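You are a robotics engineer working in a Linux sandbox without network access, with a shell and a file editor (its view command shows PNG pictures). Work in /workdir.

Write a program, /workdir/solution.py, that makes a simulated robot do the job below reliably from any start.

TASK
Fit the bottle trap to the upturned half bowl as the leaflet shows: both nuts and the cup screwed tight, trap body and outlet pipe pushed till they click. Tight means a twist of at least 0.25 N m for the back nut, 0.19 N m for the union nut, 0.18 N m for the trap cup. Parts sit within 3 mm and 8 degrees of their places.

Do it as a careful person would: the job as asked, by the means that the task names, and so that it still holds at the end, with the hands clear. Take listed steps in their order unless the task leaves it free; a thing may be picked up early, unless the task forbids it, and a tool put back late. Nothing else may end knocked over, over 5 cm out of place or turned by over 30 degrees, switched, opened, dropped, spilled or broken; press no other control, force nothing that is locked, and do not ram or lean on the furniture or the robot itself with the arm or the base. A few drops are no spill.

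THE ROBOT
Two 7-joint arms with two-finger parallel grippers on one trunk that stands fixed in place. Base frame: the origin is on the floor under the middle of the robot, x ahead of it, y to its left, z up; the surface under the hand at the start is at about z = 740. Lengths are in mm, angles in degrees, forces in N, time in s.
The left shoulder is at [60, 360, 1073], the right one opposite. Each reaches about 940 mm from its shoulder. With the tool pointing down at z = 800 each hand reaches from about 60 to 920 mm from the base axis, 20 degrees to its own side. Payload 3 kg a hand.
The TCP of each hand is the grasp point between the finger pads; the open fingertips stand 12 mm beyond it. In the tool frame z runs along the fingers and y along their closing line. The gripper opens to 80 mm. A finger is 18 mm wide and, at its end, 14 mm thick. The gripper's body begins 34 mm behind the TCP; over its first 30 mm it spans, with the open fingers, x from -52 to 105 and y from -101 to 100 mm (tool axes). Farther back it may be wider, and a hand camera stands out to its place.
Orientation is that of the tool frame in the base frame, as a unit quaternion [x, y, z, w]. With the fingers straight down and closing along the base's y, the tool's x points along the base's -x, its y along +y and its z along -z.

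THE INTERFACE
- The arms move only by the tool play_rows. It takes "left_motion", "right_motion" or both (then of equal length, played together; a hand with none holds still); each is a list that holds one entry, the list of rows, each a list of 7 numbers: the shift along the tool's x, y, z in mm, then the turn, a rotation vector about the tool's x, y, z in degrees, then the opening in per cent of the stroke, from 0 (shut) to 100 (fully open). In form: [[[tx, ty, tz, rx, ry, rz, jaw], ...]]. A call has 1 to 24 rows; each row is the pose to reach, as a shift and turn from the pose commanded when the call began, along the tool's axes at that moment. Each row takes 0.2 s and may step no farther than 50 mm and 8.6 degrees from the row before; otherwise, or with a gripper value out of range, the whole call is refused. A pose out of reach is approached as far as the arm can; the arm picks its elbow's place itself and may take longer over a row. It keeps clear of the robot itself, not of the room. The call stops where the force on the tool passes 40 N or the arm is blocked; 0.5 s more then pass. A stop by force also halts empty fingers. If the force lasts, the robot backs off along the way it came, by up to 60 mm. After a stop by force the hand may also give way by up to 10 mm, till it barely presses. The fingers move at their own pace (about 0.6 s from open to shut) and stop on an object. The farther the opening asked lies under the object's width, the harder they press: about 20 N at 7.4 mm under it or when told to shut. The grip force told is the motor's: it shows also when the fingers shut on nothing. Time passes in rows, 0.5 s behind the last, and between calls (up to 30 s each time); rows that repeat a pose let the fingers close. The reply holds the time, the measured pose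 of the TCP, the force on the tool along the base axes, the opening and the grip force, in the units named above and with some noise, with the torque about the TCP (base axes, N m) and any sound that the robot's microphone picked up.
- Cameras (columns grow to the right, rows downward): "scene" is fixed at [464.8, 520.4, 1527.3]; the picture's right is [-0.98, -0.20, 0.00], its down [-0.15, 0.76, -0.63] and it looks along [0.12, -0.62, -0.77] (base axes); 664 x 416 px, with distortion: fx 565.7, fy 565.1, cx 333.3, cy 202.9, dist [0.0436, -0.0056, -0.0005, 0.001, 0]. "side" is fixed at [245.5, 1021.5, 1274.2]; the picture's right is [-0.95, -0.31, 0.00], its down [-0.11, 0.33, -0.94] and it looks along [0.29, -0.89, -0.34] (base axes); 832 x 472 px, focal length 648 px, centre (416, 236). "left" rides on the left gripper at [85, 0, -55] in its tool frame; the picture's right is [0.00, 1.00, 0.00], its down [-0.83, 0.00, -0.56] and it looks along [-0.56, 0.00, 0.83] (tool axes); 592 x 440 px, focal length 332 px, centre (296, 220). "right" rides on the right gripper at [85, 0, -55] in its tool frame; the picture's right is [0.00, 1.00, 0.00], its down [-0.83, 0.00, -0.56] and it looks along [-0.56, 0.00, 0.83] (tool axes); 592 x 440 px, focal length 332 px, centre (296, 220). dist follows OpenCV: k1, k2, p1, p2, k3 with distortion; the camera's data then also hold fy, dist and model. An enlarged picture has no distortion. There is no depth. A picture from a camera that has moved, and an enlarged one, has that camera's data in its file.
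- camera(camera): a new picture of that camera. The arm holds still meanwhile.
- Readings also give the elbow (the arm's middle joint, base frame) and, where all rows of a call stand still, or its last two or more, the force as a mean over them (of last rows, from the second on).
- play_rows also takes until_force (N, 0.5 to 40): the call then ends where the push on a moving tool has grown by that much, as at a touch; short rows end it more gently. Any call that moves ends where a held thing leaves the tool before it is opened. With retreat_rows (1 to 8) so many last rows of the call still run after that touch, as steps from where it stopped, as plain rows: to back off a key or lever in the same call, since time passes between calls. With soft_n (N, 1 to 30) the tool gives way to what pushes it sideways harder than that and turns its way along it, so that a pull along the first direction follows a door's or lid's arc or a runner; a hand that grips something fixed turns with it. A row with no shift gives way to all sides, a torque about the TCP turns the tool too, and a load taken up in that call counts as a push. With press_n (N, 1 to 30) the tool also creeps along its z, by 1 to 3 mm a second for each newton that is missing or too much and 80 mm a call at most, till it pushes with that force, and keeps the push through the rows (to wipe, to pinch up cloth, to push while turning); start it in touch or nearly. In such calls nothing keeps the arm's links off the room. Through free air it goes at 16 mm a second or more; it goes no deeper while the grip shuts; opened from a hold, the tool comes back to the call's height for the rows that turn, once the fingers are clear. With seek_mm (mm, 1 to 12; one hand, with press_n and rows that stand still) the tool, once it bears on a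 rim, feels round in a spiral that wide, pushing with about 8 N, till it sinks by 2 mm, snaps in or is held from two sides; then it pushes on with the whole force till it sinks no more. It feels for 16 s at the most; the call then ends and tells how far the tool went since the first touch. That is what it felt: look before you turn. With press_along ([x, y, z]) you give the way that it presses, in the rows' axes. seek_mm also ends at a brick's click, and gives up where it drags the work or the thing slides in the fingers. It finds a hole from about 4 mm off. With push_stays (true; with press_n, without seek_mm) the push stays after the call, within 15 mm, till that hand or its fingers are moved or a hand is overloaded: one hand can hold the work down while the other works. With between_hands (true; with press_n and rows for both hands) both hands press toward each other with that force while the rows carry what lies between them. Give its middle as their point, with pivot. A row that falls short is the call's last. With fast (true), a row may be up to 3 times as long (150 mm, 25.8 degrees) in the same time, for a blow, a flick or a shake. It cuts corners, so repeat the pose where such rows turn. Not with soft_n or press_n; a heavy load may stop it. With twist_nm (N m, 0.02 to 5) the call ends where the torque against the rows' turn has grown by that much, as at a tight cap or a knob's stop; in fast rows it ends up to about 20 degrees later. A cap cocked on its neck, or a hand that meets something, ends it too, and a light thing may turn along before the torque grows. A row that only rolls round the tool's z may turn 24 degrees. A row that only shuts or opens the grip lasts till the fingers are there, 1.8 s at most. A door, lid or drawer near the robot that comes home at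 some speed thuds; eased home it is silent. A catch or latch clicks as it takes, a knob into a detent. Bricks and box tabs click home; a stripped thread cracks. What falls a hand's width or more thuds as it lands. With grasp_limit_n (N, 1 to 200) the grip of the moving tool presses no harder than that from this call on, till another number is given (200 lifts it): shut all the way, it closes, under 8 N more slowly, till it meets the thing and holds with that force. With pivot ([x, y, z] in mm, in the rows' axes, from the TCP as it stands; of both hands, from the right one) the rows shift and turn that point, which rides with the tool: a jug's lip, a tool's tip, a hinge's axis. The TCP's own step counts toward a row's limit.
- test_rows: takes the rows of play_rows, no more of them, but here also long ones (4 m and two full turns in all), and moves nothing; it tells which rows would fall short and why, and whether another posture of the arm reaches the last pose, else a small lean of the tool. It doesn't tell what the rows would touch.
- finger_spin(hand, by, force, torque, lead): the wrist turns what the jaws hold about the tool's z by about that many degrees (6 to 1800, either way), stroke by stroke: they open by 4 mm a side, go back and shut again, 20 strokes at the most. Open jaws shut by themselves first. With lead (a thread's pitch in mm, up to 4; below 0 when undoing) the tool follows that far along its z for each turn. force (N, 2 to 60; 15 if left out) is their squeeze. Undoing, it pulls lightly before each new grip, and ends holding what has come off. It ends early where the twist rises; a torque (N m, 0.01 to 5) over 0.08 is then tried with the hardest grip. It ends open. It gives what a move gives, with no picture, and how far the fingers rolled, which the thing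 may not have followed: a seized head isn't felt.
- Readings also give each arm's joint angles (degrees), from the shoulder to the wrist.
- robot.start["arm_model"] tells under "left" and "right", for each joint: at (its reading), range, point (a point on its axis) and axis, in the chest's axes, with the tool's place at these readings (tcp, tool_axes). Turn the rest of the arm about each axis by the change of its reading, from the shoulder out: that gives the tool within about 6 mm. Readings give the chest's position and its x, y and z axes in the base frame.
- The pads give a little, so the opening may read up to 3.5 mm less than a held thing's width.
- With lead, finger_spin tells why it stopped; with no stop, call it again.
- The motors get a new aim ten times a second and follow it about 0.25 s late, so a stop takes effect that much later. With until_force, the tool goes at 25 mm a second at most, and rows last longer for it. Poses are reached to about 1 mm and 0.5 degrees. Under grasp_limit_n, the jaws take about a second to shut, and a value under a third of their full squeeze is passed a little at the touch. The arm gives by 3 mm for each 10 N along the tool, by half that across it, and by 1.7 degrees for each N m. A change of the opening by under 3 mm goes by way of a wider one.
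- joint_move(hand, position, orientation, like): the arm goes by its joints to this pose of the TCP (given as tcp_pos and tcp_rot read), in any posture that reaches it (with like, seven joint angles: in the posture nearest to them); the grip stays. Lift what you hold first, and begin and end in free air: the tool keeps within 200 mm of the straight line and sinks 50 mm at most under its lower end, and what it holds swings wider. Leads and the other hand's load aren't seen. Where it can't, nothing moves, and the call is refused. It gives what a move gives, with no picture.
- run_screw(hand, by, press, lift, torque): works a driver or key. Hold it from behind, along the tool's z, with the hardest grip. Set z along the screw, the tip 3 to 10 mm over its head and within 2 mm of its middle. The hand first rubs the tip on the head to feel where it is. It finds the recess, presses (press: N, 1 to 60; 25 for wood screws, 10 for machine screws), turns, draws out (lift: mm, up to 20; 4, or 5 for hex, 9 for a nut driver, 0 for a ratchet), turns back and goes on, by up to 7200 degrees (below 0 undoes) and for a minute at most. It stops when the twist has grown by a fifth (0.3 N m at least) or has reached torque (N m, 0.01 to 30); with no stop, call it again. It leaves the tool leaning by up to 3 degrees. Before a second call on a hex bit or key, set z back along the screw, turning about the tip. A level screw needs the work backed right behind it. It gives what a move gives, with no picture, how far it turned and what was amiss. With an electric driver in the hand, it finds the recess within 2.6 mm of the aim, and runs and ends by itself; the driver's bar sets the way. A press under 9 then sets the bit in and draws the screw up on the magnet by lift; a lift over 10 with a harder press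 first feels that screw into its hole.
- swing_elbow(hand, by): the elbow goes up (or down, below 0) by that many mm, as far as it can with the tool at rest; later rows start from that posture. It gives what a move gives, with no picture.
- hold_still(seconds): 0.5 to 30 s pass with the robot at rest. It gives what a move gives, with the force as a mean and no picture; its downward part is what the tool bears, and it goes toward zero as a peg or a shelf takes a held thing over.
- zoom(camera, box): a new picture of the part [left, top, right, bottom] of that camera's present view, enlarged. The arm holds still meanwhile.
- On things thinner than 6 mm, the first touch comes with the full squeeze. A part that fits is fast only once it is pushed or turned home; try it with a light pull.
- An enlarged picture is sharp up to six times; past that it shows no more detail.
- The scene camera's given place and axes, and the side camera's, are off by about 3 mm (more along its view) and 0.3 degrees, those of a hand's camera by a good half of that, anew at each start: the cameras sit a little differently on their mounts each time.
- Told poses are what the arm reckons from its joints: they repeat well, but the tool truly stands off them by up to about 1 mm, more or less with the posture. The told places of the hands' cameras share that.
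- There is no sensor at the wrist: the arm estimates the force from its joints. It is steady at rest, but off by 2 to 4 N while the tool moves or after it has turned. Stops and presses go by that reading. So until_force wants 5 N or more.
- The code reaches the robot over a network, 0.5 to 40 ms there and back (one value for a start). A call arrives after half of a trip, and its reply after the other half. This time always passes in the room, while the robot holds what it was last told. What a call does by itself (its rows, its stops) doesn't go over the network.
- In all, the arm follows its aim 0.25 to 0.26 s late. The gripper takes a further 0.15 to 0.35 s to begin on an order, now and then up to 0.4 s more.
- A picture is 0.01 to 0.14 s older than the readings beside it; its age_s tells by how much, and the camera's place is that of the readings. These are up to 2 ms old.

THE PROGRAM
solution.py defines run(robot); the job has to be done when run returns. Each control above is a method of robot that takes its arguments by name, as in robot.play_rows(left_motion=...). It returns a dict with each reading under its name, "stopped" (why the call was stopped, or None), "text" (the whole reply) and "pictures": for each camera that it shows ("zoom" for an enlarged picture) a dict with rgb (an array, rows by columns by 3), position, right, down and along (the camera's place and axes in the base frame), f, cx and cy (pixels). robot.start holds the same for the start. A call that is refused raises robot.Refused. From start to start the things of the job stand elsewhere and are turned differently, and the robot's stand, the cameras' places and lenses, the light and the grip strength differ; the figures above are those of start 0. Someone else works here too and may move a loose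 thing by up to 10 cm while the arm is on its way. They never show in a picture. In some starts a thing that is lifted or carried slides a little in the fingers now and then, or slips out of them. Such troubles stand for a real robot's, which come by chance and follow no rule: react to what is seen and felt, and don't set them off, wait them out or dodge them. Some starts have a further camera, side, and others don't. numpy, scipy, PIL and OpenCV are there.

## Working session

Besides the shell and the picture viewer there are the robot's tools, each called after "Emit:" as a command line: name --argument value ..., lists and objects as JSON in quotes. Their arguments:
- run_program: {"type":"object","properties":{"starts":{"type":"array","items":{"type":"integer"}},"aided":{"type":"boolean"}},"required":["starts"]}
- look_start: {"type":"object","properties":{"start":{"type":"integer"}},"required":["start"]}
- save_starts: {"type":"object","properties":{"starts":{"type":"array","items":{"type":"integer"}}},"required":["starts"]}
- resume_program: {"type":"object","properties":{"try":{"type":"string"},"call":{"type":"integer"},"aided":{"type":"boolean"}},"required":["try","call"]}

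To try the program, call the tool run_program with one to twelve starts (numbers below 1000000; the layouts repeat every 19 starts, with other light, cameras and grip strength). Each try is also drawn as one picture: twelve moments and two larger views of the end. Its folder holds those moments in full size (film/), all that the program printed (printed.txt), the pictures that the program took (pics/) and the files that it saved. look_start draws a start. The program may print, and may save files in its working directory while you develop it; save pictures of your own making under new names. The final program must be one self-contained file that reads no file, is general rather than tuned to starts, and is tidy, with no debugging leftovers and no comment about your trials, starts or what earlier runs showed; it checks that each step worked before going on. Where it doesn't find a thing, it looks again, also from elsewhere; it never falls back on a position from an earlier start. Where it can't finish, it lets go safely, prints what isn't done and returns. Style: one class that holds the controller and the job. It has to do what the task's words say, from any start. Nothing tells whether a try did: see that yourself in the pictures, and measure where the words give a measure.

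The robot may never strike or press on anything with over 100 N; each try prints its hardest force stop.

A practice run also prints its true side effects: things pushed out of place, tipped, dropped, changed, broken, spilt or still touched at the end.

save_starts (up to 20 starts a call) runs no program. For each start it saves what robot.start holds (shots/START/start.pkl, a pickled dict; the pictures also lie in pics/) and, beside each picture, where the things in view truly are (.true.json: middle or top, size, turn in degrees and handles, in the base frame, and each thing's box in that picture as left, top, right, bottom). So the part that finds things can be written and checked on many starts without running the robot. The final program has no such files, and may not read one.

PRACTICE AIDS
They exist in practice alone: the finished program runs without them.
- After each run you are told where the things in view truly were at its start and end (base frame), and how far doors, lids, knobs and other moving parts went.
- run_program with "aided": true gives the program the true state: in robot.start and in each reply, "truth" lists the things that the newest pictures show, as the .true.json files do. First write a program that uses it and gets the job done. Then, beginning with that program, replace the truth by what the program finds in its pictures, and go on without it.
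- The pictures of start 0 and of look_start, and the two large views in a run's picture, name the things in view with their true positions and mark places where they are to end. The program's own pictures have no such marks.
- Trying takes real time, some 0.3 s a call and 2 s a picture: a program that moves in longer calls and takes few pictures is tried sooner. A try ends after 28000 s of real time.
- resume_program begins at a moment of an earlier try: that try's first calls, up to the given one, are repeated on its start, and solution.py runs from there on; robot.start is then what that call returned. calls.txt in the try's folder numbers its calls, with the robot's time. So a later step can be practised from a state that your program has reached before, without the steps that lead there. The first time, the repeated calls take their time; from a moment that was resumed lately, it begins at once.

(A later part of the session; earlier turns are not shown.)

```bash
cd /workdir; cat dev/m2.py | sed -n 420,860p
```

```text
        pixels = np.concatenate([view['rgb'][::4, ::4].reshape(-1, 3) for view in views])
        self.white.setdefault(self.hand, np.percentile(pixels, 90, axis=0))
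        return [self.mounted(view) for view in views]

    def set_bowl(self, pos, rot):
        """Notes the bowl's pose; its x points the way that the outlet is to face."""
        self.bowl = np.r_[pos[:2], BOWL_TOP], turn('z', facing(rot))

    def calibrate(self):
        """Finds how the hand's camera really sits, from views of the waste from all round."""
        model, height, sights = self.stack_model(), PARTS[WASTE]['height'], []
        settings = [(45, 0), (105, -30), (45, 45), (105, 30), (45, -15), (80, 45)]
        for k, (distance, ahead) in enumerate(settings):
            poses = self.viewpoints(self.stack_top(), distance, ahead)
            self.travel(*poses[round(k * (len(poses) - 1) / (len(settings) - 1))])
            view = self.look([self.bowl[0], self.stack_top()], 42)
            found = locate(model, view, *self.bowl, 13, [6, 6, 6, 0, 0, 0])
            if found['score'] > .45:
                sights.append((*view['told'], view['axes'].T @ (found['pos'] + UP * height - view['eye'])))
        if len(sights) < 4:
            raise RuntimeError(f'the {self.hand} camera did not make out the waste')

        def errors(x):
            out = [x[:3] / 2.5, x[3:6] / .2, [(x[8] - BOWL_TOP - height) / .4, x[9] / .01]]
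            for eye, axes, seen in sights:
                ray = axes @ Rotation.from_rotvec(x[3:6], True).apply(seen) * (1 + x[9])
                gap = eye + axes @ x[:3] + ray - x[6:9]
                out.append((gap - .75 * ray * (gap @ ray) / (ray @ ray)) / .15)
            return np.concatenate(out)

        best = least_squares(errors, np.r_[np.zeros(6), self.stack_top(), 0], loss='soft_l1').x
        self.mount[self.hand] = best[:6]
        self.set_bowl(best[6:9], self.bowl[1])

    def survey(self):
        """Finds the bowl, calibrates both cameras, finds the parts and maps the rest of the table."""
        views, bowls = [], []
        for hand in SIDES:
            self.use(hand)
            own = self.take_survey()
            bowls += standing(WASTE, own, edge_plan(own, AREA, 2.0), AREA, [BOWL_TOP], 2.0)
            views += own
        merit, pos, rot = max(bowls, key=lambda place: place[0])
        if merit < .04:
            raise RuntimeError('the bowl was not found')
        self.set_bowl(pos, turn('z', wrap(facing(rot) + 90, 180) - 90))
        for hand in reversed(SIDES):
            self.use(hand)
            self.calibrate()
        views = [self.mounted(view) for view in views]
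        self.note_places(ORDER, views, AREA, lambda name: [REST_TOP if name in RINGS else TABLE])
        self.ground = height_map(views)
        self.ground[(self.ground < TABLE + 8) | (widened(self.obstacles(room=False), 9) > TABLE)] = 0
        places = [pos for name, (pos, _) in self.loose.items() if name not in RINGS]
        self.spots = [(a + b) / 2 for a, b in itertools.combinations_with_replacement(places, 2)]

    def note_places(self, names, views, box, floors, places=()):
        """Notes where the named parts are in the views, the surest first and never two in one place."""
        plan = edge_plan(views, box)
        places = [*places, *((name, *place) for name in names
                             for place in standing(name, views, plan, box, floors(name)))]
        for name, merit, pos, rot in sorted(places, key=lambda place: -place[1]):
            taken = [p + r @ [x0, 0, 0] for other, (p, r) in self.loose.items() for x0, _, _ in PARTS[other]['pieces']]
            taken += [self.bowl[0] + self.bowl[1] @ [x0, 0, 0] for x0, _, _ in self.stack_model()['pieces']]
            if merit > .14 and name not in self.loose and all(np.linalg.norm((pos - p)[:2]) > 28 for p in taken):
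                self.loose[name] = pos, turn('z', rest_heading(plan, box, pos)) if pos[2] == REST_TOP else rot

    def find_again(self, name, views, box):
        """Notes where a lost part stands in the views, or lies among the lumps that are new on the table."""
        places = []
        if name in FALLEN_TILTS:
            new = height_map(views) > np.maximum(widened(self.obstacles(), 10), TABLE + 8)
            dense = cv2.GaussianBlur(new.astype(np.float32), (0, 0), 22 / CELL)
            peaks = np.argwhere(dense == cv2.dilate(dense, np.ones((9, 9))))
            for spot in AREA[0] + CELL * (peaks[np.argsort(-dense[tuple(peaks.T)])[:5]] + .5):
                floor = BOWL_TOP if bowl_heights(*self.bowl)[map_cells(spot)] > BOWL_TOP else TABLE
                places += [(name, *place) for place in lying(name, views, np.r_[spot, floor])]
        self.note_places([name], views, box, lambda _: [TABLE, BOWL_TOP] + [REST_TOP] * (name in RINGS), places)

    def search(self, name):
        """Looks for a part round where it last was, then over the whole table."""
        self.lost.discard(name)
        self.searched.add(name)
        last = self.loose.pop(name, None)
        if last:
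            middle, views = np.r_[last[0][:2], TABLE], []
            self.use(max(SIDES, key=lambda hand: (hand == self.hand) * 100 - np.linalg.norm(middle - shoulder(hand))))
            self.jaw[self.hand] = 100.0
            for offset in circle(62, 4):
                self.go_to_see(middle + offset, 240, -85)
                views.append(self.look())
            self.find_again(name, views, middle[:2] + [[-190, -190], [190, 190]])
        if name not in self.loose:
            views = self.take_survey()
            self.use(next(hand for hand in SIDES if hand != self.hand))
            self.find_again(name, views + self.take_survey(), AREA)
        if name not in self.loose:
            raise RuntimeError(f'the {name} was not found')
        if not last:
            self.ground[widened(self.obstacles(room=False), 9) > TABLE] = 0

    def neighbours(self, name, within):
        """The other loose parts near this one, the rings aside."""
        return [other for other, (pos, _) in self.loose.items()
                if other not in (name, *RINGS) and np.linalg.norm(pos - self.loose[name][0]) < within]

    def check_neighbours(self, name):
        """From over a part, sees that no other has been moved to where the hand is about to go."""
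        others = [other for other in self.neighbours(name, 260) if other not in self.searched]
        if not others:
            return
        view, box = self.look(), self.loose[name][0][:2] + [[-150, -150], [150, 150]]
        plan = edge_plan([view], box)
        for other in others:
            taken = widened(self.obstacles(other), 6) > TABLE
            for merit, pos, _ in standing(other, [view], plan, box, [TABLE]):
                if (merit > .14 and 6 < np.linalg.norm(pos - self.loose[other][0]) < 130
                        and taken[map_cells(pos + circle(PARTS[other]['radius'], 16))].mean() < .4):
                    self.lose(other, 'has been moved')

    def measure_bowl(self):
        """Measures the bowl by its pads, as screwing drags it round clockwise; looks farther if it has been moved."""
        for distance, span, turned in ((110, 15, 0), (110, 15, 90), (200, 120, 0), (200, 120, 90)):
            self.go_to_see(self.stack_top(), max(distance - (self.stack_top()[2] - 900) / 2, 90), 50, turned)
            view, model = self.look(), dict(pieces=[], blockers=self.stack_model()['pieces'], marks=PADS)
            shifts = grid(around(span, 2), around(span, 2), [0])
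            turns = [turn('z', a) @ self.bowl[1] for a in np.arange(-130, 46, 2.5)]
            scores = np.array([match(model, [view], self.bowl[0], rot, shifts, 1.5) for rot in turns])
            k, i = np.unravel_index(scores.argmax(), scores.shape)
            found = fit(model, [view], self.bowl[0] + shifts[i], turns[k], [3, 3, .3, 0, 0, 3],
                        windows=(2.5, 1.5, 1, .6))
            if found['score'] > .7 and found['seen'] > .3:
                return self.set_bowl(found['pos'], found['rot'])
        raise RuntimeError('the bowl was not found again')

    def measure_mouth(self, name):
        """Measures the mouth that a part goes to and tells how far it is from where it was thought to be."""
        onto, span = PARTS[name]['onto'], 28 if name == OUTLET else 10
        height = self.fitted[onto] + PARTS[onto]['height']
        view = self.look(np.r_[self.seat(name)[:2], BOWL_TOP + height] - np.outer([0, 20], UP), span + 28)
        model = dict(self.stack_model(only=onto), above=height - 18)
        if onto == BODY:
            own = model['pieces'].pop(name == OUTLET)
            model = dict(model, pieces=[own], blockers=model['blockers'] + model['pieces'])
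        found = locate(model, view, *self.bowl, span, [3, 3, 2, 0, 0, 0])
        return found['pos'] - self.bowl[0] if found['score'] > .5 and found['seen'] > .4 else None

    def measure_held(self):
        """Measures how the part sits in the fingers, where it may have slid or tipped."""
        name, (tcp, axes), (pos, rot) = self.held['name'], self.tcp(), self.held_pose()
        view = self.look(middles(name, pos, rot), PARTS[name]['radius'] + 14, held=False)
        found = in_fingers(name, view, pos, rot, tcp, axes)
        if found['score'] > .45:
            self.held.update(pos=axes.T @ (found['pos'] - tcp), rot=axes.T @ found['rot'])

    # ---- taking a part

    def placings(self, name, hand, offset, lean, yaws):
        """The (strain, yaw) pairs for bringing a part to its seat; offset is its foot in the tool's frame."""
        seat = self.seat(name)
        over = np.r_[seat[:2], self.stack_top()[2] + 25]
        if name in (CUP_SEAL, OUTLET):
            yaws = [yaw for yaw in yaws if abs(wrap(yaw - facing(self.bowl[1]), 180)) < 30]
        return [(strain(min(ease(hand, p - tool(yaw, lean) @ offset, yaw, lean) for p in (seat, over))), yaw)
                for yaw in yaws]

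    def grasps(self, name, *without):
        """The ways to take a part and bring it to its seat, the roomiest and easiest first."""
        pos, rot = self.loose[name]
        heights = self.obstacles(name, *without)
        heights[heights < extent(name, pos, rot)[0] + (9 if pos[2] == REST_TOP else 4)] = 0
        crowded, points, ways = crowding(heights), hand_points(PARTS[name]['width'] + 12), []
        for cost, a, lean in holds(name, pos, rot):
            yaw = facing(rot) + a
            tcp = grip_point(name, pos, rot, yaw, lean)
            cost += crowded(tcp + points @ tool(yaw, lean).T)
            ends = [facing(self.bowl[1]) + a] if name == BODY else np.arange(-180, 180, 15.0)
            for hand in SIDES:
                effort = strain(min(ease(hand, tcp + UP * up, yaw, lean) for up in (0, 110)))
                if effort < 1000 and not has_fallen(rot):
                    effort += min(self.placings(name, hand, tool(yaw, lean).T @ (pos - tcp), lean, ends))[0]
                effort += 8 * (hand != self.hand) + .02 * abs(wrap(yaw - middle_yaw(hand, tcp)))
                ways.append((cost + effort, hand, yaw, lean))
        return sorted(way for way in ways if way[0] < 1000)

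    def pick(self, name, attempt=0):
        """Takes a part; each new attempt passes over more of the grasps that were thought best."""
        part, ways = PARTS[name], self.grasps(name)
        pos, rot = self.loose[name]
        top = extent(name, pos, rot)[1]
        for _, hand, yaw, lean in ways[min(2 * attempt, len(ways) // 2):][:8]:
            self.use(hand)
            tcp = grip_point(name, pos, rot, yaw, lean)
            over = np.r_[tcp[:2], max(top + 50, TABLE + 115)]
            if self.reaches((over, yaw, lean), (tcp, yaw, lean)):
                break
        else:
            raise RuntimeError(f'no hand can get at the {name}')
        self.jaw[hand] = min(100.0, (part['width'] + 12) / .8)
        self.travel(over, yaw, lean)
        view = self.look(middles(name, pos, rot), part['radius'] + 10)
        found = locate(model_of(name), view, pos, rot, 6, [3, 3, 1, *free_turns(name, rot)])
        if found['score'] * likeness(name, colour_of(name, [view], found['pos'], found['rot'])) < .35:
            self.lose(name, 'is no longer where it was')
        yaw += wrap(facing(found['rot']) - facing(rot))
        pos, rot = self.loose[name] = np.r_[found['pos'][:2], pos[2]], found['rot']
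        self.check_neighbours(name)
        tcp = grip_point(name, pos, rot, yaw, lean)
        self.arrive(np.r_[tcp[:2], top + FINGERTIP + 6], yaw, lean, .4)
        if self.lower(tcp, yaw, lean) > 3:
            self.rise(60)
            self.lose(name, 'could not be reached, as the fingers met something')
        self.set_jaws(0)
        if abs(self.read('width') + 1 - part['width']) > 4:
            self.set_jaws(part['width'] + 12)
            self.rise(60)
            self.lose(name, 'did not come between the fingers')
        tcp, axes = self.tcp()
        del self.loose[name]
        self.held = dict(name=name, pos=axes.T @ (pos - tcp) * [1, 0, 1], rot=axes.T @ rot, width=self.read('width'),
                         origin=None if has_fallen(rot) else (pos, yaw))
        self.rise(30)

    def landing(self, spot, yaw):
        """The pose at which the held part rests on a spot: upright if the hold allows, or else as it lay."""
        lean = self.upright_lean()
        if not self.held['origin'] and not can_stand(lean, 3 - self.held['pos'] @ self.held['rot'][:, 2]):
            lean -= np.sign(lean) * FALLEN_TILTS[self.held['name']]
        axes = tool(yaw, lean)
        lowest = extent(self.held['name'], np.zeros(3), axes @ self.held['rot'])[0]
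        return spot - UP * lowest - axes @ self.held['pos'], yaw, lean

    def free_spot(self):
        """The roomiest place on the table for the held part, and the hand's yaw there."""
        crowded, hand, ways = crowding(self.obstacles()), hand_points(round(self.held['width']) + 12), []
        for yaw in range(-180, 180, 15):
            offset, _, lean = self.landing(np.zeros(3), yaw)
            turns, rot = [(yaw, lean)], tool(yaw, lean) @ self.held['rot']
            turns += [(facing(rot), 55)] * int(has_fallen(rot))
            points = np.vstack([self.held_points(4) @ tool(yaw, lean).T] + [hand @ tool(*t).T for t in turns])
            for spot in self.spots:
                tcp = spot + offset
                effort = strain(min(ease(self.hand, tcp + UP * up, *t) for up in (0, 110) for t in turns))
                if effort < 1000:
                    apart = min([110] + [np.linalg.norm(spot - pos) for pos, _ in self.loose.values()])
                    effort += crowded(tcp + points) - apart / 2 + np.linalg.norm(tcp - self.pose()[0]) / 20
                    ways.append((effort + .05 * abs(wrap(yaw - middle_yaw(self.hand, tcp))), spot, (tcp, yaw, lean)))
        for effort, spot, (tcp, yaw, lean) in sorted(ways, key=lambda way: way[0])[:12]:
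            if effort < 800 and self.reaches((tcp + 110 * UP, yaw, lean), (tcp, yaw, lean)):
                return spot, yaw
        raise RuntimeError(f'there is no room to set the {self.held["name"]} down')

    def set_down(self, elsewhere=False):
        """Puts the held part back where it stood or, if asked or if it had fallen, on a free spot."""
        spot, yaw = self.free_spot() if elsewhere or not self.held['origin'] else self.held['origin']
        self.travel(*self.landing(spot + 40 * UP, yaw))
        self.measure_held()
        self.arrive(*self.landing(spot + 15 * UP, yaw))
        self.lower(*self.landing(spot - .5 * UP, yaw), 3)
        pos, rot = self.held_pose()
        self.loose[self.held['name']] = (pos, rot) if has_fallen(rot) else (spot, turn('z', facing(rot)))
        self.let_go()
        self.rise(80)

    def prepare(self, name):
        """Moves a neighbour aside that leaves the hand no room at a part, and stands the part up if it has fallen."""
        def cost(*without):
            return min([1000] + [way[0] for way in self.grasps(name, *without)])

        if cost() > 800:
            other = min(self.neighbours(name, 190), key=cost, default=None)
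            if other and cost(other) < 800:
                self.pick(other)
                self.set_down(elsewhere=True)
        for _ in range(3):
            if not has_fallen(self.loose[name][1]):
                return
            self.pick(name)
            self.set_down()
        raise RuntimeError(f'the {name} could not be stood up')

    # ---- fitting a part

    def lower(self, pos, yaw, lean, step=5.0):
        """Goes down to a pose, feeling for a touch, and tells how far over it the tool has stayed."""
        stop = np.inf
        for _ in range(6):
            stopped = self.move(pos, yaw, lean, step, rest=1, until_force=7)
            short = self.read('tcp_pos')[2] - pos[2]
            if not stopped or short < .7 or abs(short - stop) < .8:
                break
            stop = short
        return short

    def upright_lean(self):
        axis = self.held['rot'][:, 2]
        return heading([-axis[2], axis[0]])

    def upright_turn(self, name):
        """The yaw and lean at which the held part stands as it is to be fitted."""
        yaw, lean = self.pose()[1], self.upright_lean()
        if name == BODY:
            return facing(self.bowl[1]) - facing(tool(0, lean) @ self.held['rot']), lean
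        ways = self.placings(name, self.hand, self.held['pos'], lean, yaw + around(180, 10))
        best = min(ways, key=lambda way: way[0] + .05 * abs(self.within_wrist(self.seat(name), way[1], 0)[1] - yaw))
        return best[1], lean

    def aim(self, name):
        """Measures the held part and the mouth that it goes to; gives the pose at which the part is seated."""
        yaw, lean = self.upright_turn(name)
        axes, onto = tool(yaw, lean), PARTS[name]['onto']
        mouth = np.r_[self.seat(name)[:2], BOWL_TOP + self.fitted[onto] + PARTS[onto]['height']]
        over = np.r_[mouth[:2], self.stack_top()[2] + 20] - axes @ self.held['pos']

        def cost(offset):
            pos = over + turn('z', yaw) @ offset
            view = self.mask_hand(self.camera_at(pos, axes), pos, axes)
            return (strain(ease(self.hand, pos, yaw, lean)) + np.linalg.norm(offset) / 8
                    - 100 * is_free(view, mouth + circle(26, 36)).mean())

        self.travel(over + turn('z', yaw) @ min(grid([0, 25, 45], [-60, 0, 60], [0]), key=cost), yaw, lean)
        self.measure_held()
        shift = self.measure_mouth(name)
        if shift is None:
            self.measure_bowl()
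            return None
        foot = self.seat(name) + shift
        if name == OUTLET:
            self.set_bowl(self.bowl[0], turn('z', heading(foot - self.bowl[0])))
        self.set_bowl(self.bowl[0] + foot - self.seat(name), self.bowl[1])
        yaw, lean = self.upright_turn(name)
        return foot - tool(yaw, lean) @ self.held['pos'], yaw, lean, mouth[2] - self.seat(name)[2]

    def insert(self, name, feel):
        """Lowers the held part to where it is let go, feeling for the mouth if asked; tells whether it got there."""
        aimed = self.aim(name)
        if not aimed:
            return False
        seated, yaw, lean, depth = aimed
        clear = self.stack_top()[2] - self.seat(name)[2] + 20
        self.arrive(seated + UP * clear, yaw, lean)
        self.arrive(seated + UP * (depth + 2.5), yaw, lean, .25)
        drop = PARTS[name]['drop'] + 9 * abs(np.sin(np.radians(lean))) * (PARTS[name]['tips'] < 10)
        if name == UNION_NUT:
            palm = 34 / np.cos(np.radians(lean)) - 20 * abs(np.tan(np.radians(lean)))
            drop = max(drop - 8, self.stack_top()[2] + 3 - palm - seated[2])
        self.clicked &= name not in CLICKING
        if name == CUP:
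            self.set_jaws(0, grasp_limit_n=LIGHT_GRIP)
        short = self.lower(seated + UP * max(drop, depth - 4), yaw, lean, 1.5)
        if short >= 1.5 and feel and name not in RINGS:
            self.press(8, seek_mm=3)
            seated = np.r_[self.read('tcp_pos')[:2], seated[2]]
            short = self.read('tcp_pos')[2] - seated[2] - max(drop, depth - 4)
        if short < 1.5 and self.read('tcp_pos')[2] > seated[2] + drop + 1:
            self.lower(seated + UP * drop, yaw, lean, 4)
        short = self.read('tcp_pos')[2] - seated[2] - drop
        if name in CLICKING and short < depth - 3:
            if self.click_home():
                return True
        elif short < 2.5:
            return True
        self.set_jaws(0, grasp_limit_n=200)
        self.rise(seated[2] + clear - self.read('tcp_pos')[2])
        return False

    def press(self, force, **options):
        down = [float(x) for x in -self.tcp()[1][2]]
        self.send([[0, 0, 0, 0, 0, 0, self.jaw[self.hand]]] * 8, press_n=force, press_along=down, **options)

    def click_home(self):
        """Presses harder and harder until a catch has taken, and tells whether it has."""
        for force in (10, 16, 24):
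            if not self.clicked:
                self.press(force)
        return self.clicked

    def push_home(self, name, turned=0.0):
        """Presses on a fitted part with the fingertips, turned from their present yaw by about that much."""
        top = np.r_[self.seat(name)[:2], BOWL_TOP + self.fitted[name] + PARTS[name]['height']]
        ways = self.placings(name, self.hand, np.array([0, 0, FINGERTIP]), 0, around(180, 10))
        yaw = min(ways, key=lambda way: way[0] + .1 * abs(wrap(way[1] - self.pose()[1] - turned, 180)))[1]
        over = np.r_[top[:2], self.stack_top()[2] + FINGERTIP + 5]
        self.jaw[self.hand] = PUSH_GAPS[name] / .8
        self.travel(over + 15 * UP, yaw, 0)
        self.arrive(over, yaw, 0, .3)
        self.lower(top + FINGERTIP * UP, yaw, 0, 2.5)
        if name in RINGS:
            self.press(10)
        else:
            self.click_home()
        self.rise(over[2] + 15 - self.read('tcp_pos')[2])

    def let_go(self):
        width, self.held = self.held['width'], None
        self.set_jaws(width + 11)
        self.set_jaws(width + 11, grasp_limit_n=200)

    def put(self, name):
        """Puts the held part on the stack and sees that it sits there."""
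        if not any(self.insert(name, feel=attempt > 1) for attempt in range(4)):
            raise RuntimeError(f'the {name} would not go on')
        self.let_go()
        self.fitted[name] = THREADS[name]['start'] if name in THREADS else PARTS[name]['seat']
        self.rise(self.stack_top()[2] + 30 - self.read('tcp_pos')[2])
        high = self.height_over_seat(name)
        for turned in (0, 90) if name in RINGS else ():
            if high is None or high > 2:
                self.push_home(name, turned)
                high = self.height_over_seat(name)
        if name not in CLICKING and (high is None or high > 4.5):
            self.loose[name] = self.bowl[0] + UP * (self.fitted.pop(name) + (high or 0)), LEVEL
            if high is None:
                self.lose(name, 'is not in its place')
            raise RuntimeError(f'the {name} does not sit down in its place')

    def height_over_seat(self, name):
        """Looks how far over its expected height a fitted part sits; None if it isn't seen on the stack."""
        for turned in (0, 100, 100):
            self.go_to_see(np.r_[self.seat(name)[:2], self.stack_top()[2]], 55, 5, turned)
            top = np.r_[self.seat(name)[:2], BOWL_TOP + self.fitted[name] + PARTS[name]['height']]
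            socket = self.bowl[1][:, 0] * SOCKET_OFFSET * (name == BODY)
            view = self.look([top - UP * min(40, PARTS[name]['height']), top + 15 * UP, top + socket], 40)
            model, shifts = self.stack_model(only=name), grid(around(3, 1), around(3, 1), np.arange(-8, 30, 1))
            start = self.bowl[0] + shifts[match(model, [view], *self.bowl, shifts).argmax()]
            found = fit(model, [view], start, self.bowl[1], [2, 2, 3, 0, 0, 3 * (name == BODY)])
            if found['score'] > .5:
                if name in THREADS or name == BODY:
                    self.set_bowl(found['pos'], found['rot'])
                return found['pos'][2] - BOWL_TOP
        return None

    # ---- screwing

    def wrench_pose(self, name, yaw, back=0.0):
        thread = THREADS[name]
        middle = self.bowl[0] + UP * (self.fitted[name] + thread['hold'])
        return middle - tool(yaw, thread['lean'])[:, 2] * (thread['short'] + back), yaw, thread['lean']

    def wrench_range(self, name, hand):
        """The highest and the lowest yaw of this hand's strokes."""
```

```bash
cd /workdir; cat dev/m2.py | sed -n 860,1400p
```

```text
        """The highest and the lowest yaw of this hand's strokes."""
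        middle, sideways = middle_yaw(hand, self.bowl[0]), THREADS[name]['lean'] > 0
        yaws = middle - SIDES[hand] * np.arange(25, 111, 5) if sideways else middle + around(80, 5)
        yaws = [yaw for yaw in yaws if ease(hand, *self.wrench_pose(name, yaw)) > 10]
        return (max(yaws), min(yaws)) if yaws else (0, 0)

    def swing(self, name, yaw, sink=0.0, **options):
        """Takes the hand round the stack to a yaw."""
        here = self.pose()
        steps = steps_between((here[0], here[1], 0), (here[0], yaw, 0))
        return self.play([self.wrench_pose(name, step[1], -sink) for step in steps + steps[-1:]], **options)

    def take_hold(self, name, yaw):
        self.swing(name, yaw)
        self.arrive(*self.wrench_pose(name, yaw), .8)
        self.set_jaws(0)
        if abs(self.read('width') + 1 - PARTS[name]['width']) > 5:
            self.set_jaws(80)
            raise RuntimeError(f'the fingers did not get hold of the {name}')

    def stroke(self, name, start, *turns, **options):
        """Takes hold at a yaw and makes these turns, clockwise; gives their sum and the mean twist after them."""
        self.take_hold(name, start)
        twists = []
        if 'press_n' in options:
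            options['press_along'] = [float(x) for x in -self.tcp()[1][2]]
        for yaw in start - np.cumsum(turns):
            self.swing(name, yaw, **options)
            twists.append(self.read('wrist_torque')[2])
        turned = start - self.pose()[1]
        self.set_jaws(PARTS[name]['width'] + 11)
        return turned, np.mean(twists) - self.read('wrist_torque')[2]

    def run_down(self, name, first, last):
        """Runs a nut or the cup down the free part of its thread, in long strokes.

        The cup is started with a light hand, as a firm one would work the body off its catch.
        """
        thread, total = THREADS[name], 0.0
        for _ in range(40):
            light = name == CUP and total < 600
            if name == CUP:
                self.set_jaws(PARTS[name]['width'] + 11, grasp_limit_n=LIGHT_GRIP if light else 200)
            options = dict(sink=2) if light else dict(press_n=8, twist_nm=.7)
            turned, _ = self.stroke(name, first, min(thread['free'] - total, first - last), **options)
            total += turned
            self.fitted[name] = max(thread['start'] - PITCH * total / 360, PARTS[name]['seat'])
            if total > thread['free'] - 10 or turned < 15:
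                return

    def tighten(self, name, yaw):
        """Goes on in short strokes and gives the twist at which the part is tight, or None if it never is.

        A thread may bind before its seat. That is freed by a small turn back, whereas a tight one resists
        that turn too. The twist is read with much noise, so the proof of it is summed over several tries.
        The grip is limited, so that the fingers slip before the bowl is dragged round.
        """
        proof = 0.0
        self.set_jaws(PARTS[name]['width'] + 11, grasp_limit_n=25)
        for _ in range(70):
            _, twist = self.stroke(name, yaw, 11, 3, 3, press_n=11)
            if twist > THREADS[name]['tight'] + .05 and proof > .3:
                return twist
            proof = max(0, proof - self.stroke(name, yaw - 17, -4, -2, -2, press_n=11)[1] - .13) if twist > .2 else 0
        return None

    def screw(self, name):
        """Screws a nut or the cup tight, with the hand that has the longer stroke."""
        hand = max(SIDES, key=lambda h: np.ptp(self.wrench_range(name, h)) + 15 * (h == self.hand))
        if hand != self.hand:
            self.use(hand)
            self.height_over_seat(name)
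        first, last = self.wrench_range(name, hand)
        entry, back = (first + last) / 2, 70 * (THREADS[name]['lean'] > 0)
        self.jaw[hand] = (PARTS[name]['width'] + 11) / .8
        if back:
            self.unwind()
            self.travel(self.wrench_pose(name, entry, back)[0] + 130 * UP, entry, 0)
        self.travel(*self.wrench_pose(name, entry, back))
        self.move(*self.wrench_pose(name, entry), step=15)
        try:
            self.run_down(name, first, last)
            twist = self.tighten(name, entry + 10)
        finally:
            self.move(*self.wrench_pose(name, self.pose()[1], back), step=15, grasp_limit_n=200)
            self.rise(self.stack_top()[2] + 40 - self.read('tcp_pos')[2])
        self.fitted[name] = PARTS[name]['seat']
        if twist is None:
            raise RuntimeError(f'the {name} did not come tight')
        print(f'The {name} is tight at {twist:.2f} N m.')

    def measure_swivel(self):
        """How far the body is turned from its place, counter-clockwise; None if its socket isn't seen."""
        def merit(pose):
            lens = pose[0] + tool(*pose[1:]) @ LENS
            return min(np.linalg.norm((lens - self.bowl[0])[:2]), 105) - .05 * abs(pose[1] - yaw) - .3 * abs(pose[2])

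        for ahead in (10, 30):
            yaw = self.pose()[1]
            self.travel(*max(self.viewpoints(np.r_[self.seat(OUTLET)[:2], self.stack_top()[2]], 50, ahead), key=merit))
            shift = self.measure_mouth(OUTLET)
            if shift is not None:
                return wrap(heading(self.seat(OUTLET) + shift - self.bowl[0]) - facing(self.bowl[1]))
        return None

    def straighten(self, swivel):
        """Eases the body off its catch by the cup, turns it back and pushes it home again."""
        yaw = np.mean(self.wrench_range(CUP, self.hand))
        pos = self.wrench_pose(CUP, yaw)[0]
        self.jaw[self.hand] = (PARTS[CUP]['width'] + 11) / .8
        self.travel(pos, yaw, 0)
        self.take_hold(CUP, yaw)
        self.move(pos + 6 * UP, yaw, 0, rest=1)
        if not self.clicked:
            yaw -= swivel
            self.arrive(pos + 6 * UP, yaw, 0, .6)
        self.lower(pos, yaw, 0, 2)
        self.click_home()
        self.set_jaws(PARTS[CUP]['width'] + 11)
        self.rise(self.stack_top()[2] + 40 - self.read('tcp_pos')[2])

    def align_body(self):
        """Sees that screwing the cup has not turned the body from its place, and puts that right if it has."""
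        swivel = self.measure_swivel()
        for _ in range(3):
            if swivel is None or abs(swivel) < 3.5:
                break
            print(f'Straightening the {BODY} by {-swivel:.0f} degrees.')
            self.straighten(swivel)
            self.measure_bowl()
            self.height_over_seat(CUP)
            swivel = self.measure_swivel()
        if swivel is None or abs(swivel) > 7:
            print(f'Not done: the {BODY} could not be seen to face the right way.')

    # ---- the steps

    def bring(self, name):
        """Brings a part to its place, and starts afresh where that goes wrong."""
        setbacks, self.searched = 0, set()
        for _ in range(10):
            try:
                for lost in sorted(self.lost | ({name} - set(self.loose))):
                    self.search(lost)
                self.prepare(name)
                self.pick(name, setbacks)
                return self.put(name)
            except LookupError as trouble:
                print(f'Looking again: {trouble}.')
            except (RuntimeError, self.robot.Refused) as trouble:
                setbacks += 1
                if setbacks > 3 or name in self.fitted or (name not in self.loose and not self.held):
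                    raise
                print(f'Trying again: {trouble}.')
                if self.held:
                    self.set_down()
                self.unwind()
        raise RuntimeError(f'the {name} could not be brought to its place')

    def fit_part(self, name):
        self.bring(name)
        if name in THREADS:
            self.screw(name)
            self.measure_bowl()
            self.height_over_seat(name)
        if name == CUP:
            self.align_body()
        if BODY in self.fitted and not self.clicked:
            self.push_home(next(top for top in (OUTLET, CUP, BODY) if top in self.fitted))
            if not self.clicked:
                raise RuntimeError('a catch has come apart and did not take again')

    def stand_down(self):
        """Leaves the hand empty and clear of the work."""
        for step in (lambda: self.held and self.set_down(), self.park):
            try:
                step()
            except (RuntimeError, LookupError, self.robot.Refused) as trouble:
                print(f'While standing down: {trouble}.')

    def work(self):
        try:
            self.survey()
            for name in ORDER:
                self.fit_part(name)
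                self.done.append(name)
                print(f'Fitted: the {name}{", with a click" * (name in CLICKING)}.')
        except (RuntimeError, LookupError, self.robot.Refused) as trouble:
            print(f'Stopped: {trouble}. Not done: {", ".join(name for name in ORDER if name not in self.done)}.')
        self.stand_down()


def run(robot):
    TrapFitter(robot).work()
```

```bash
cd /workdir; ls runs | tail -30; d=$(ls -d runs/*050* | head -1); echo $d; ls $d; cat dev/debug.py; cat dev/xl.sh
```

```text
041_start48
042_start48
043_start48
044_start49
044_start50
044_start51
044_start52
044_start53
044_start54
044_start55
044_start56
044_start57
044_start58
044_start59
044_start60
045_start51
046_start51
047_start51
048_start51
049_start51
050_start100
050_start101
050_start102
050_start103
050_start104
050_start105
050_start106
050_start107
050_start108
050_start109
runs/050_start100
calls.txt
film
film.png
pics
printed.txt
solution.py


# ======== DEBUG HOOKS
import pickle, time, traceback, sys
from PIL import Image
np.set_printoptions(suppress=True, precision=2, linewidth=220)
_LOG = open('log.txt', 'w'); _Q = open('joints.txt', 'w'); _S = {}; _N = [0, 0]
TN = {WASTE: 'upturned half bowl', TAILPIECE: 'flanged tailpiece'}
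def log(*a):
    s = _S.get('s'); print(f"[{_N[1]} {s.reading['time'] if s else 0}]", *a, file=_LOG, flush=True)
def short(x):
    if isinstance(x, dict): return '{' + ' '.join(f'{k}={short(v)}' for k, v in x.items() if k in ('pos', 'score', 'seen', 'name')) + '}'
    if isinstance(x, np.ndarray): return str(x) if x.size < 10 and x.ndim == 1 else 'arr'
    if isinstance(x, (float, np.floating)): return f'{x:.2f}'
    if isinstance(x, (tuple, list)): return '(' + ' '.join(map(short, x[:6])) + ')'
    return str(x)
_TRUTH = {}
class _Robot:
    def __init__(s, r):
        s._r = r; s.start = r.start; s.Refused = r.Refused
        if not all(h in r.start.get('pictures', {}) for h in SIDES):
            pics = {}
            for h in SIDES:
                x = r.camera(camera=h); pics[h] = x['pictures'][h]
            s.start = dict(r.start, pictures=pics)
    def __getattr__(s, k):
        f = getattr(s._r, k)
        def g(**kw):
            r = f(**kw); _N[1] += 1
            for t in r.get('truth', []) or []: _TRUTH[t['name']] = t
            if k in ('play_rows', 'joint_move', 'swing_elbow'):
                h = kw.get('hand') or ('left' if 'left_motion' in kw else 'right')
                print(_N[1], k, h, *r[h + '_tcp_pos'], *r[h + '_tcp_rot'], *r[h + '_joint angles'], *r[h + '_elbow'], file=_Q, flush=True)
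            if k == 'test_rows' and 'fall short' in r['text']: log('  test_rows', r['text'][:200])
            if k == 'play_rows':
                extra = [l for l in r['text'].split('\n') if not l.startswith(('left_', 'right_', 'time', 'chest', 'truth')) and 'joints allow' not in l and 'stops so far' not in l]
                h = 'left' if 'left_motion' in kw else 'right'; opts = {a: b for a, b in kw.items() if 'motion' not in a and a != 'press_along'}
                if r['stopped'] or extra or opts: log('    call', opts, r[h + '_tcp_pos'], 'F', r[h + '_force'], 'T', r[h + '_wrist_torque'][2], 'w', r[h + '_width'], 'g', r[h + '_gripper_force'], 'q7', r[h + '_joint angles'][6], r['stopped'] or '', str(extra)[:200] if extra else '')
            return r
        return g
def true(*names):
    out = []
    for n in names:
        t = _TRUTH.get(TN.get(n, n))
        if t: out.append(f"{n}: {t['centre'][:2]} z{t['foot_top_z']} yaw {t['yaw']} tilt {t['tilt']}")
    return ' | '.join(out)
def hook(name, after=None):
    f = getattr(TrapFitter, name)
    def g(s, *a, **k):
        _S['s'] = s
        try: r = f(s, *a, **k)
        except Exception as e:
            log('!!', name, short(a), repr(e)); raise
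        if after: after(s, a, r)
        else: log(name, short(a), '->', short(r))
        return r
    setattr(TrapFitter, name, g)
_fit = fit
def fit(model, views, pos, rot, freedom, *a, **k):
    r = _fit(model, views, pos, rot, freedom, *a, **k)
    if len(views) == 1 and sys._getframe(1).f_code.co_name != 'judge':
        who = sys._getframe(1).f_code.co_name
        if who in ('locate', 'in_fingers'): who = sys._getframe(2).f_code.co_name
        v = views[0]; _N[0] += 1
        log(f'  fit{_N[0]} {who}', r['pos'], 'axis', np.degrees(r['rot'][:2, 2]), f"yaw {heading(r['rot'][:, 0]):.1f} score {r['score']:.2f} seen {r['seen']:.2f}")
        P, T, W = visible_edges(model, r['rot'].T @ (v['eye'] - r['pos'])); X = r['pos'] + P @ r['rot'].T
        im = (v['rgb'] * (.6 + .4 * v['free'][..., None])).astype(np.uint8)
        for (x, y), w in zip(project(v, X), W): cv2.circle(im, (int(np.clip(x, -99, 999) * 16), int(np.clip(y, -99, 999) * 16)), 14, (0, 255, 0) if w > .9 else (255, 255, 0), -1, cv2.LINE_AA, 4)
        Image.fromarray(im).rotate(180).save(f'fit_{_N[0]:03d}_{who}.jpg')
        pickle.dump(dict(model=model, view={k: v[k] for k in ('rgb', 'eye', 'axes', 'f', 'centre', 'white')} | dict(free=v['free'] > .99), pos=pos, rot=rot, freedom=freedom, out=r, extra=a), open(f'fit_{_N[0]:03d}.pkl', 'wb'))
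    return r
_hm = height_map
def height_map(views):
    pickle.dump([{k: v[k] for k in ('rgb', 'eye', 'axes', 'f', 'centre', 'white', 'hand')} | dict(free=v['free'] > .99) for v in views], open('views.pkl', 'wb'))
    return _hm(views)
def save_state(s, tag):
    pickle.dump(_state(s), open(f'state_{_N[1]}_{tag}.pkl'.replace(' ', '_'), 'wb'))
def _survey(s, a, r):
    save_state(s, 'survey')
    for n, (p, R) in s.loose.items(): log('  found', n, p, round(heading(R[:, 0]), 1), '|', true(n))
    log('  bowl', s.bowl[0], heading(s.bowl[1][:, 0]), true(WASTE), 'missing', [n for n in ORDER if n not in s.loose])
hook('survey', _survey)
hook('calibrate', lambda s, a, r: log('calibrate', s.hand, s.mount[s.hand], s.bowl[0]))
hook('grasps', lambda s, a, r: log('grasps', *a, len(r), short(r[:2])))
hook('pick', lambda s, a, r: log('pick', a[0], s.hand, short(s.pose()), 'held', s.held['pos'], s.held['width'], true(a[0])))
hook('measure_held', lambda s, a, r: log('held', s.held['pos'], s.held['rot'][:, 2]))
hook('height_over_seat', lambda s, a, r: log('over seat', a[0], short(r), 'bowl', s.bowl[0], true(a[0], WASTE, *[BODY] * (a[0] in (CUP, OUTLET)))))
hook('search', lambda s, a, r: log('search', a[0], short(s.loose[a[0]]), 'tilt', round(tilt(s.loose[a[0]][1])), 'yaw', round(facing(s.loose[a[0]][1])), true(a[0])))
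def _pack(v): return {k: v[k] for k in ('rgb', 'eye', 'axes', 'f', 'centre', 'white', 'hand')} | dict(free=v['free'] > .99)
def _state(s): return {k: v for k, v in s.__dict__.items() if k not in ('robot', 'reading') and not callable(v)}
_standing = standing
def standing(name, views, *a, **k):
    r = _standing(name, views, *a, **k); who = sys._getframe(1).f_code.co_name
    if who == 'check_neighbours':
        s = _S['s']; log('  nb', name, [(round(float(m), 2), round(float(np.linalg.norm(p - s.loose[name][0])))) for m, p, _ in r if m > .05])
        pickle.dump(dict(views=[_pack(views[0])], state=_state(s), box=a[1]), open(f'nb_{_N[1]}.pkl', 'wb'))
    elif 'lost' in _S: log('  standing', name, [(round(float(m), 2), p.round()) for m, p, _ in r[:3]])
    return r
_lying = lying
def lying(name, views, spot):
    r = _lying(name, views, spot); log('  lying', name, spot, [(round(float(m), 2), p.round(), round(facing(R))) for m, p, R in r[:2]]); return r
_fa = TrapFitter.find_again
def _find_again(s, name, views, box):
    _S['lost'] = 1; pickle.dump(dict(views=[_pack(v) for v in views], state=_state(s), box=box, name=name), open(f'search_{_N[1]}.pkl', 'wb'))
    return _fa(s, name, views, box)
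TrapFitter.find_again = _find_again
hook('fit_part', lambda s, a, r: (log('DONE', a[0], 'cpu', round(time.process_time())), save_state(s, a[0])))
def _stroke(s, a, r):
    if 'truth' in s.robot.start and 'STROKE_PICS' in globals():
        s.robot.camera(camera=s.hand)
    log('stroke', short(a), '->', short(r), true(a[0], WASTE, *[BODY] * (a[0] == CUP)))
hook('stroke', _stroke)
hook('measure_bowl', lambda s, a, r: log('measure_bowl', s.bowl[0], round(heading(s.bowl[1][:, 0]), 1), true(WASTE, BODY)))
for _n in ('lower', 'aim', 'insert', 'screw', 'unwind', 'set_down', 'tighten', 'push_home', 'free_spot'): hook(_n)
def run(robot):
    s = TrapFitter(_Robot(robot)); _S['s'] = s
    try:
        if 'RESUME' in globals():
            s.__dict__.update(pickle.loads(RESUME)); s.survey = lambda: None; s.clicked = BODY in s.fitted
            if not s.spots:
                P = [p for n, (p, _) in s.loose.items() if n not in RINGS]; s.spots = [(a + b) / 2 for a, b in itertools.combinations_with_replacement(P, 2)]
            f = s.fit_part; done = list(s.fitted); s.fit_part = lambda n: None if n in done else f(n)
        s.work()
    except Exception:
        log(traceback.format_exc()); print(traceback.format_exc()[-600:])
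    log('END', s.done)
    print('done', len(s.done), 'time', s.reading['time'])
#!/bin/bash
grep -E "${2:-heard|stroke|X |!!}" /workdir/runs/$1/log.txt | sed -e 's/\.0,/,/g; s/\.0\]/]/g; s/trap //g; s/tilt 0//g; s/| waste: [^y]*yaw/W/; s/stopped in row.*commanded[^[]*/STOP /; s/  */ /g' | cut -c1-${3:-190}
```

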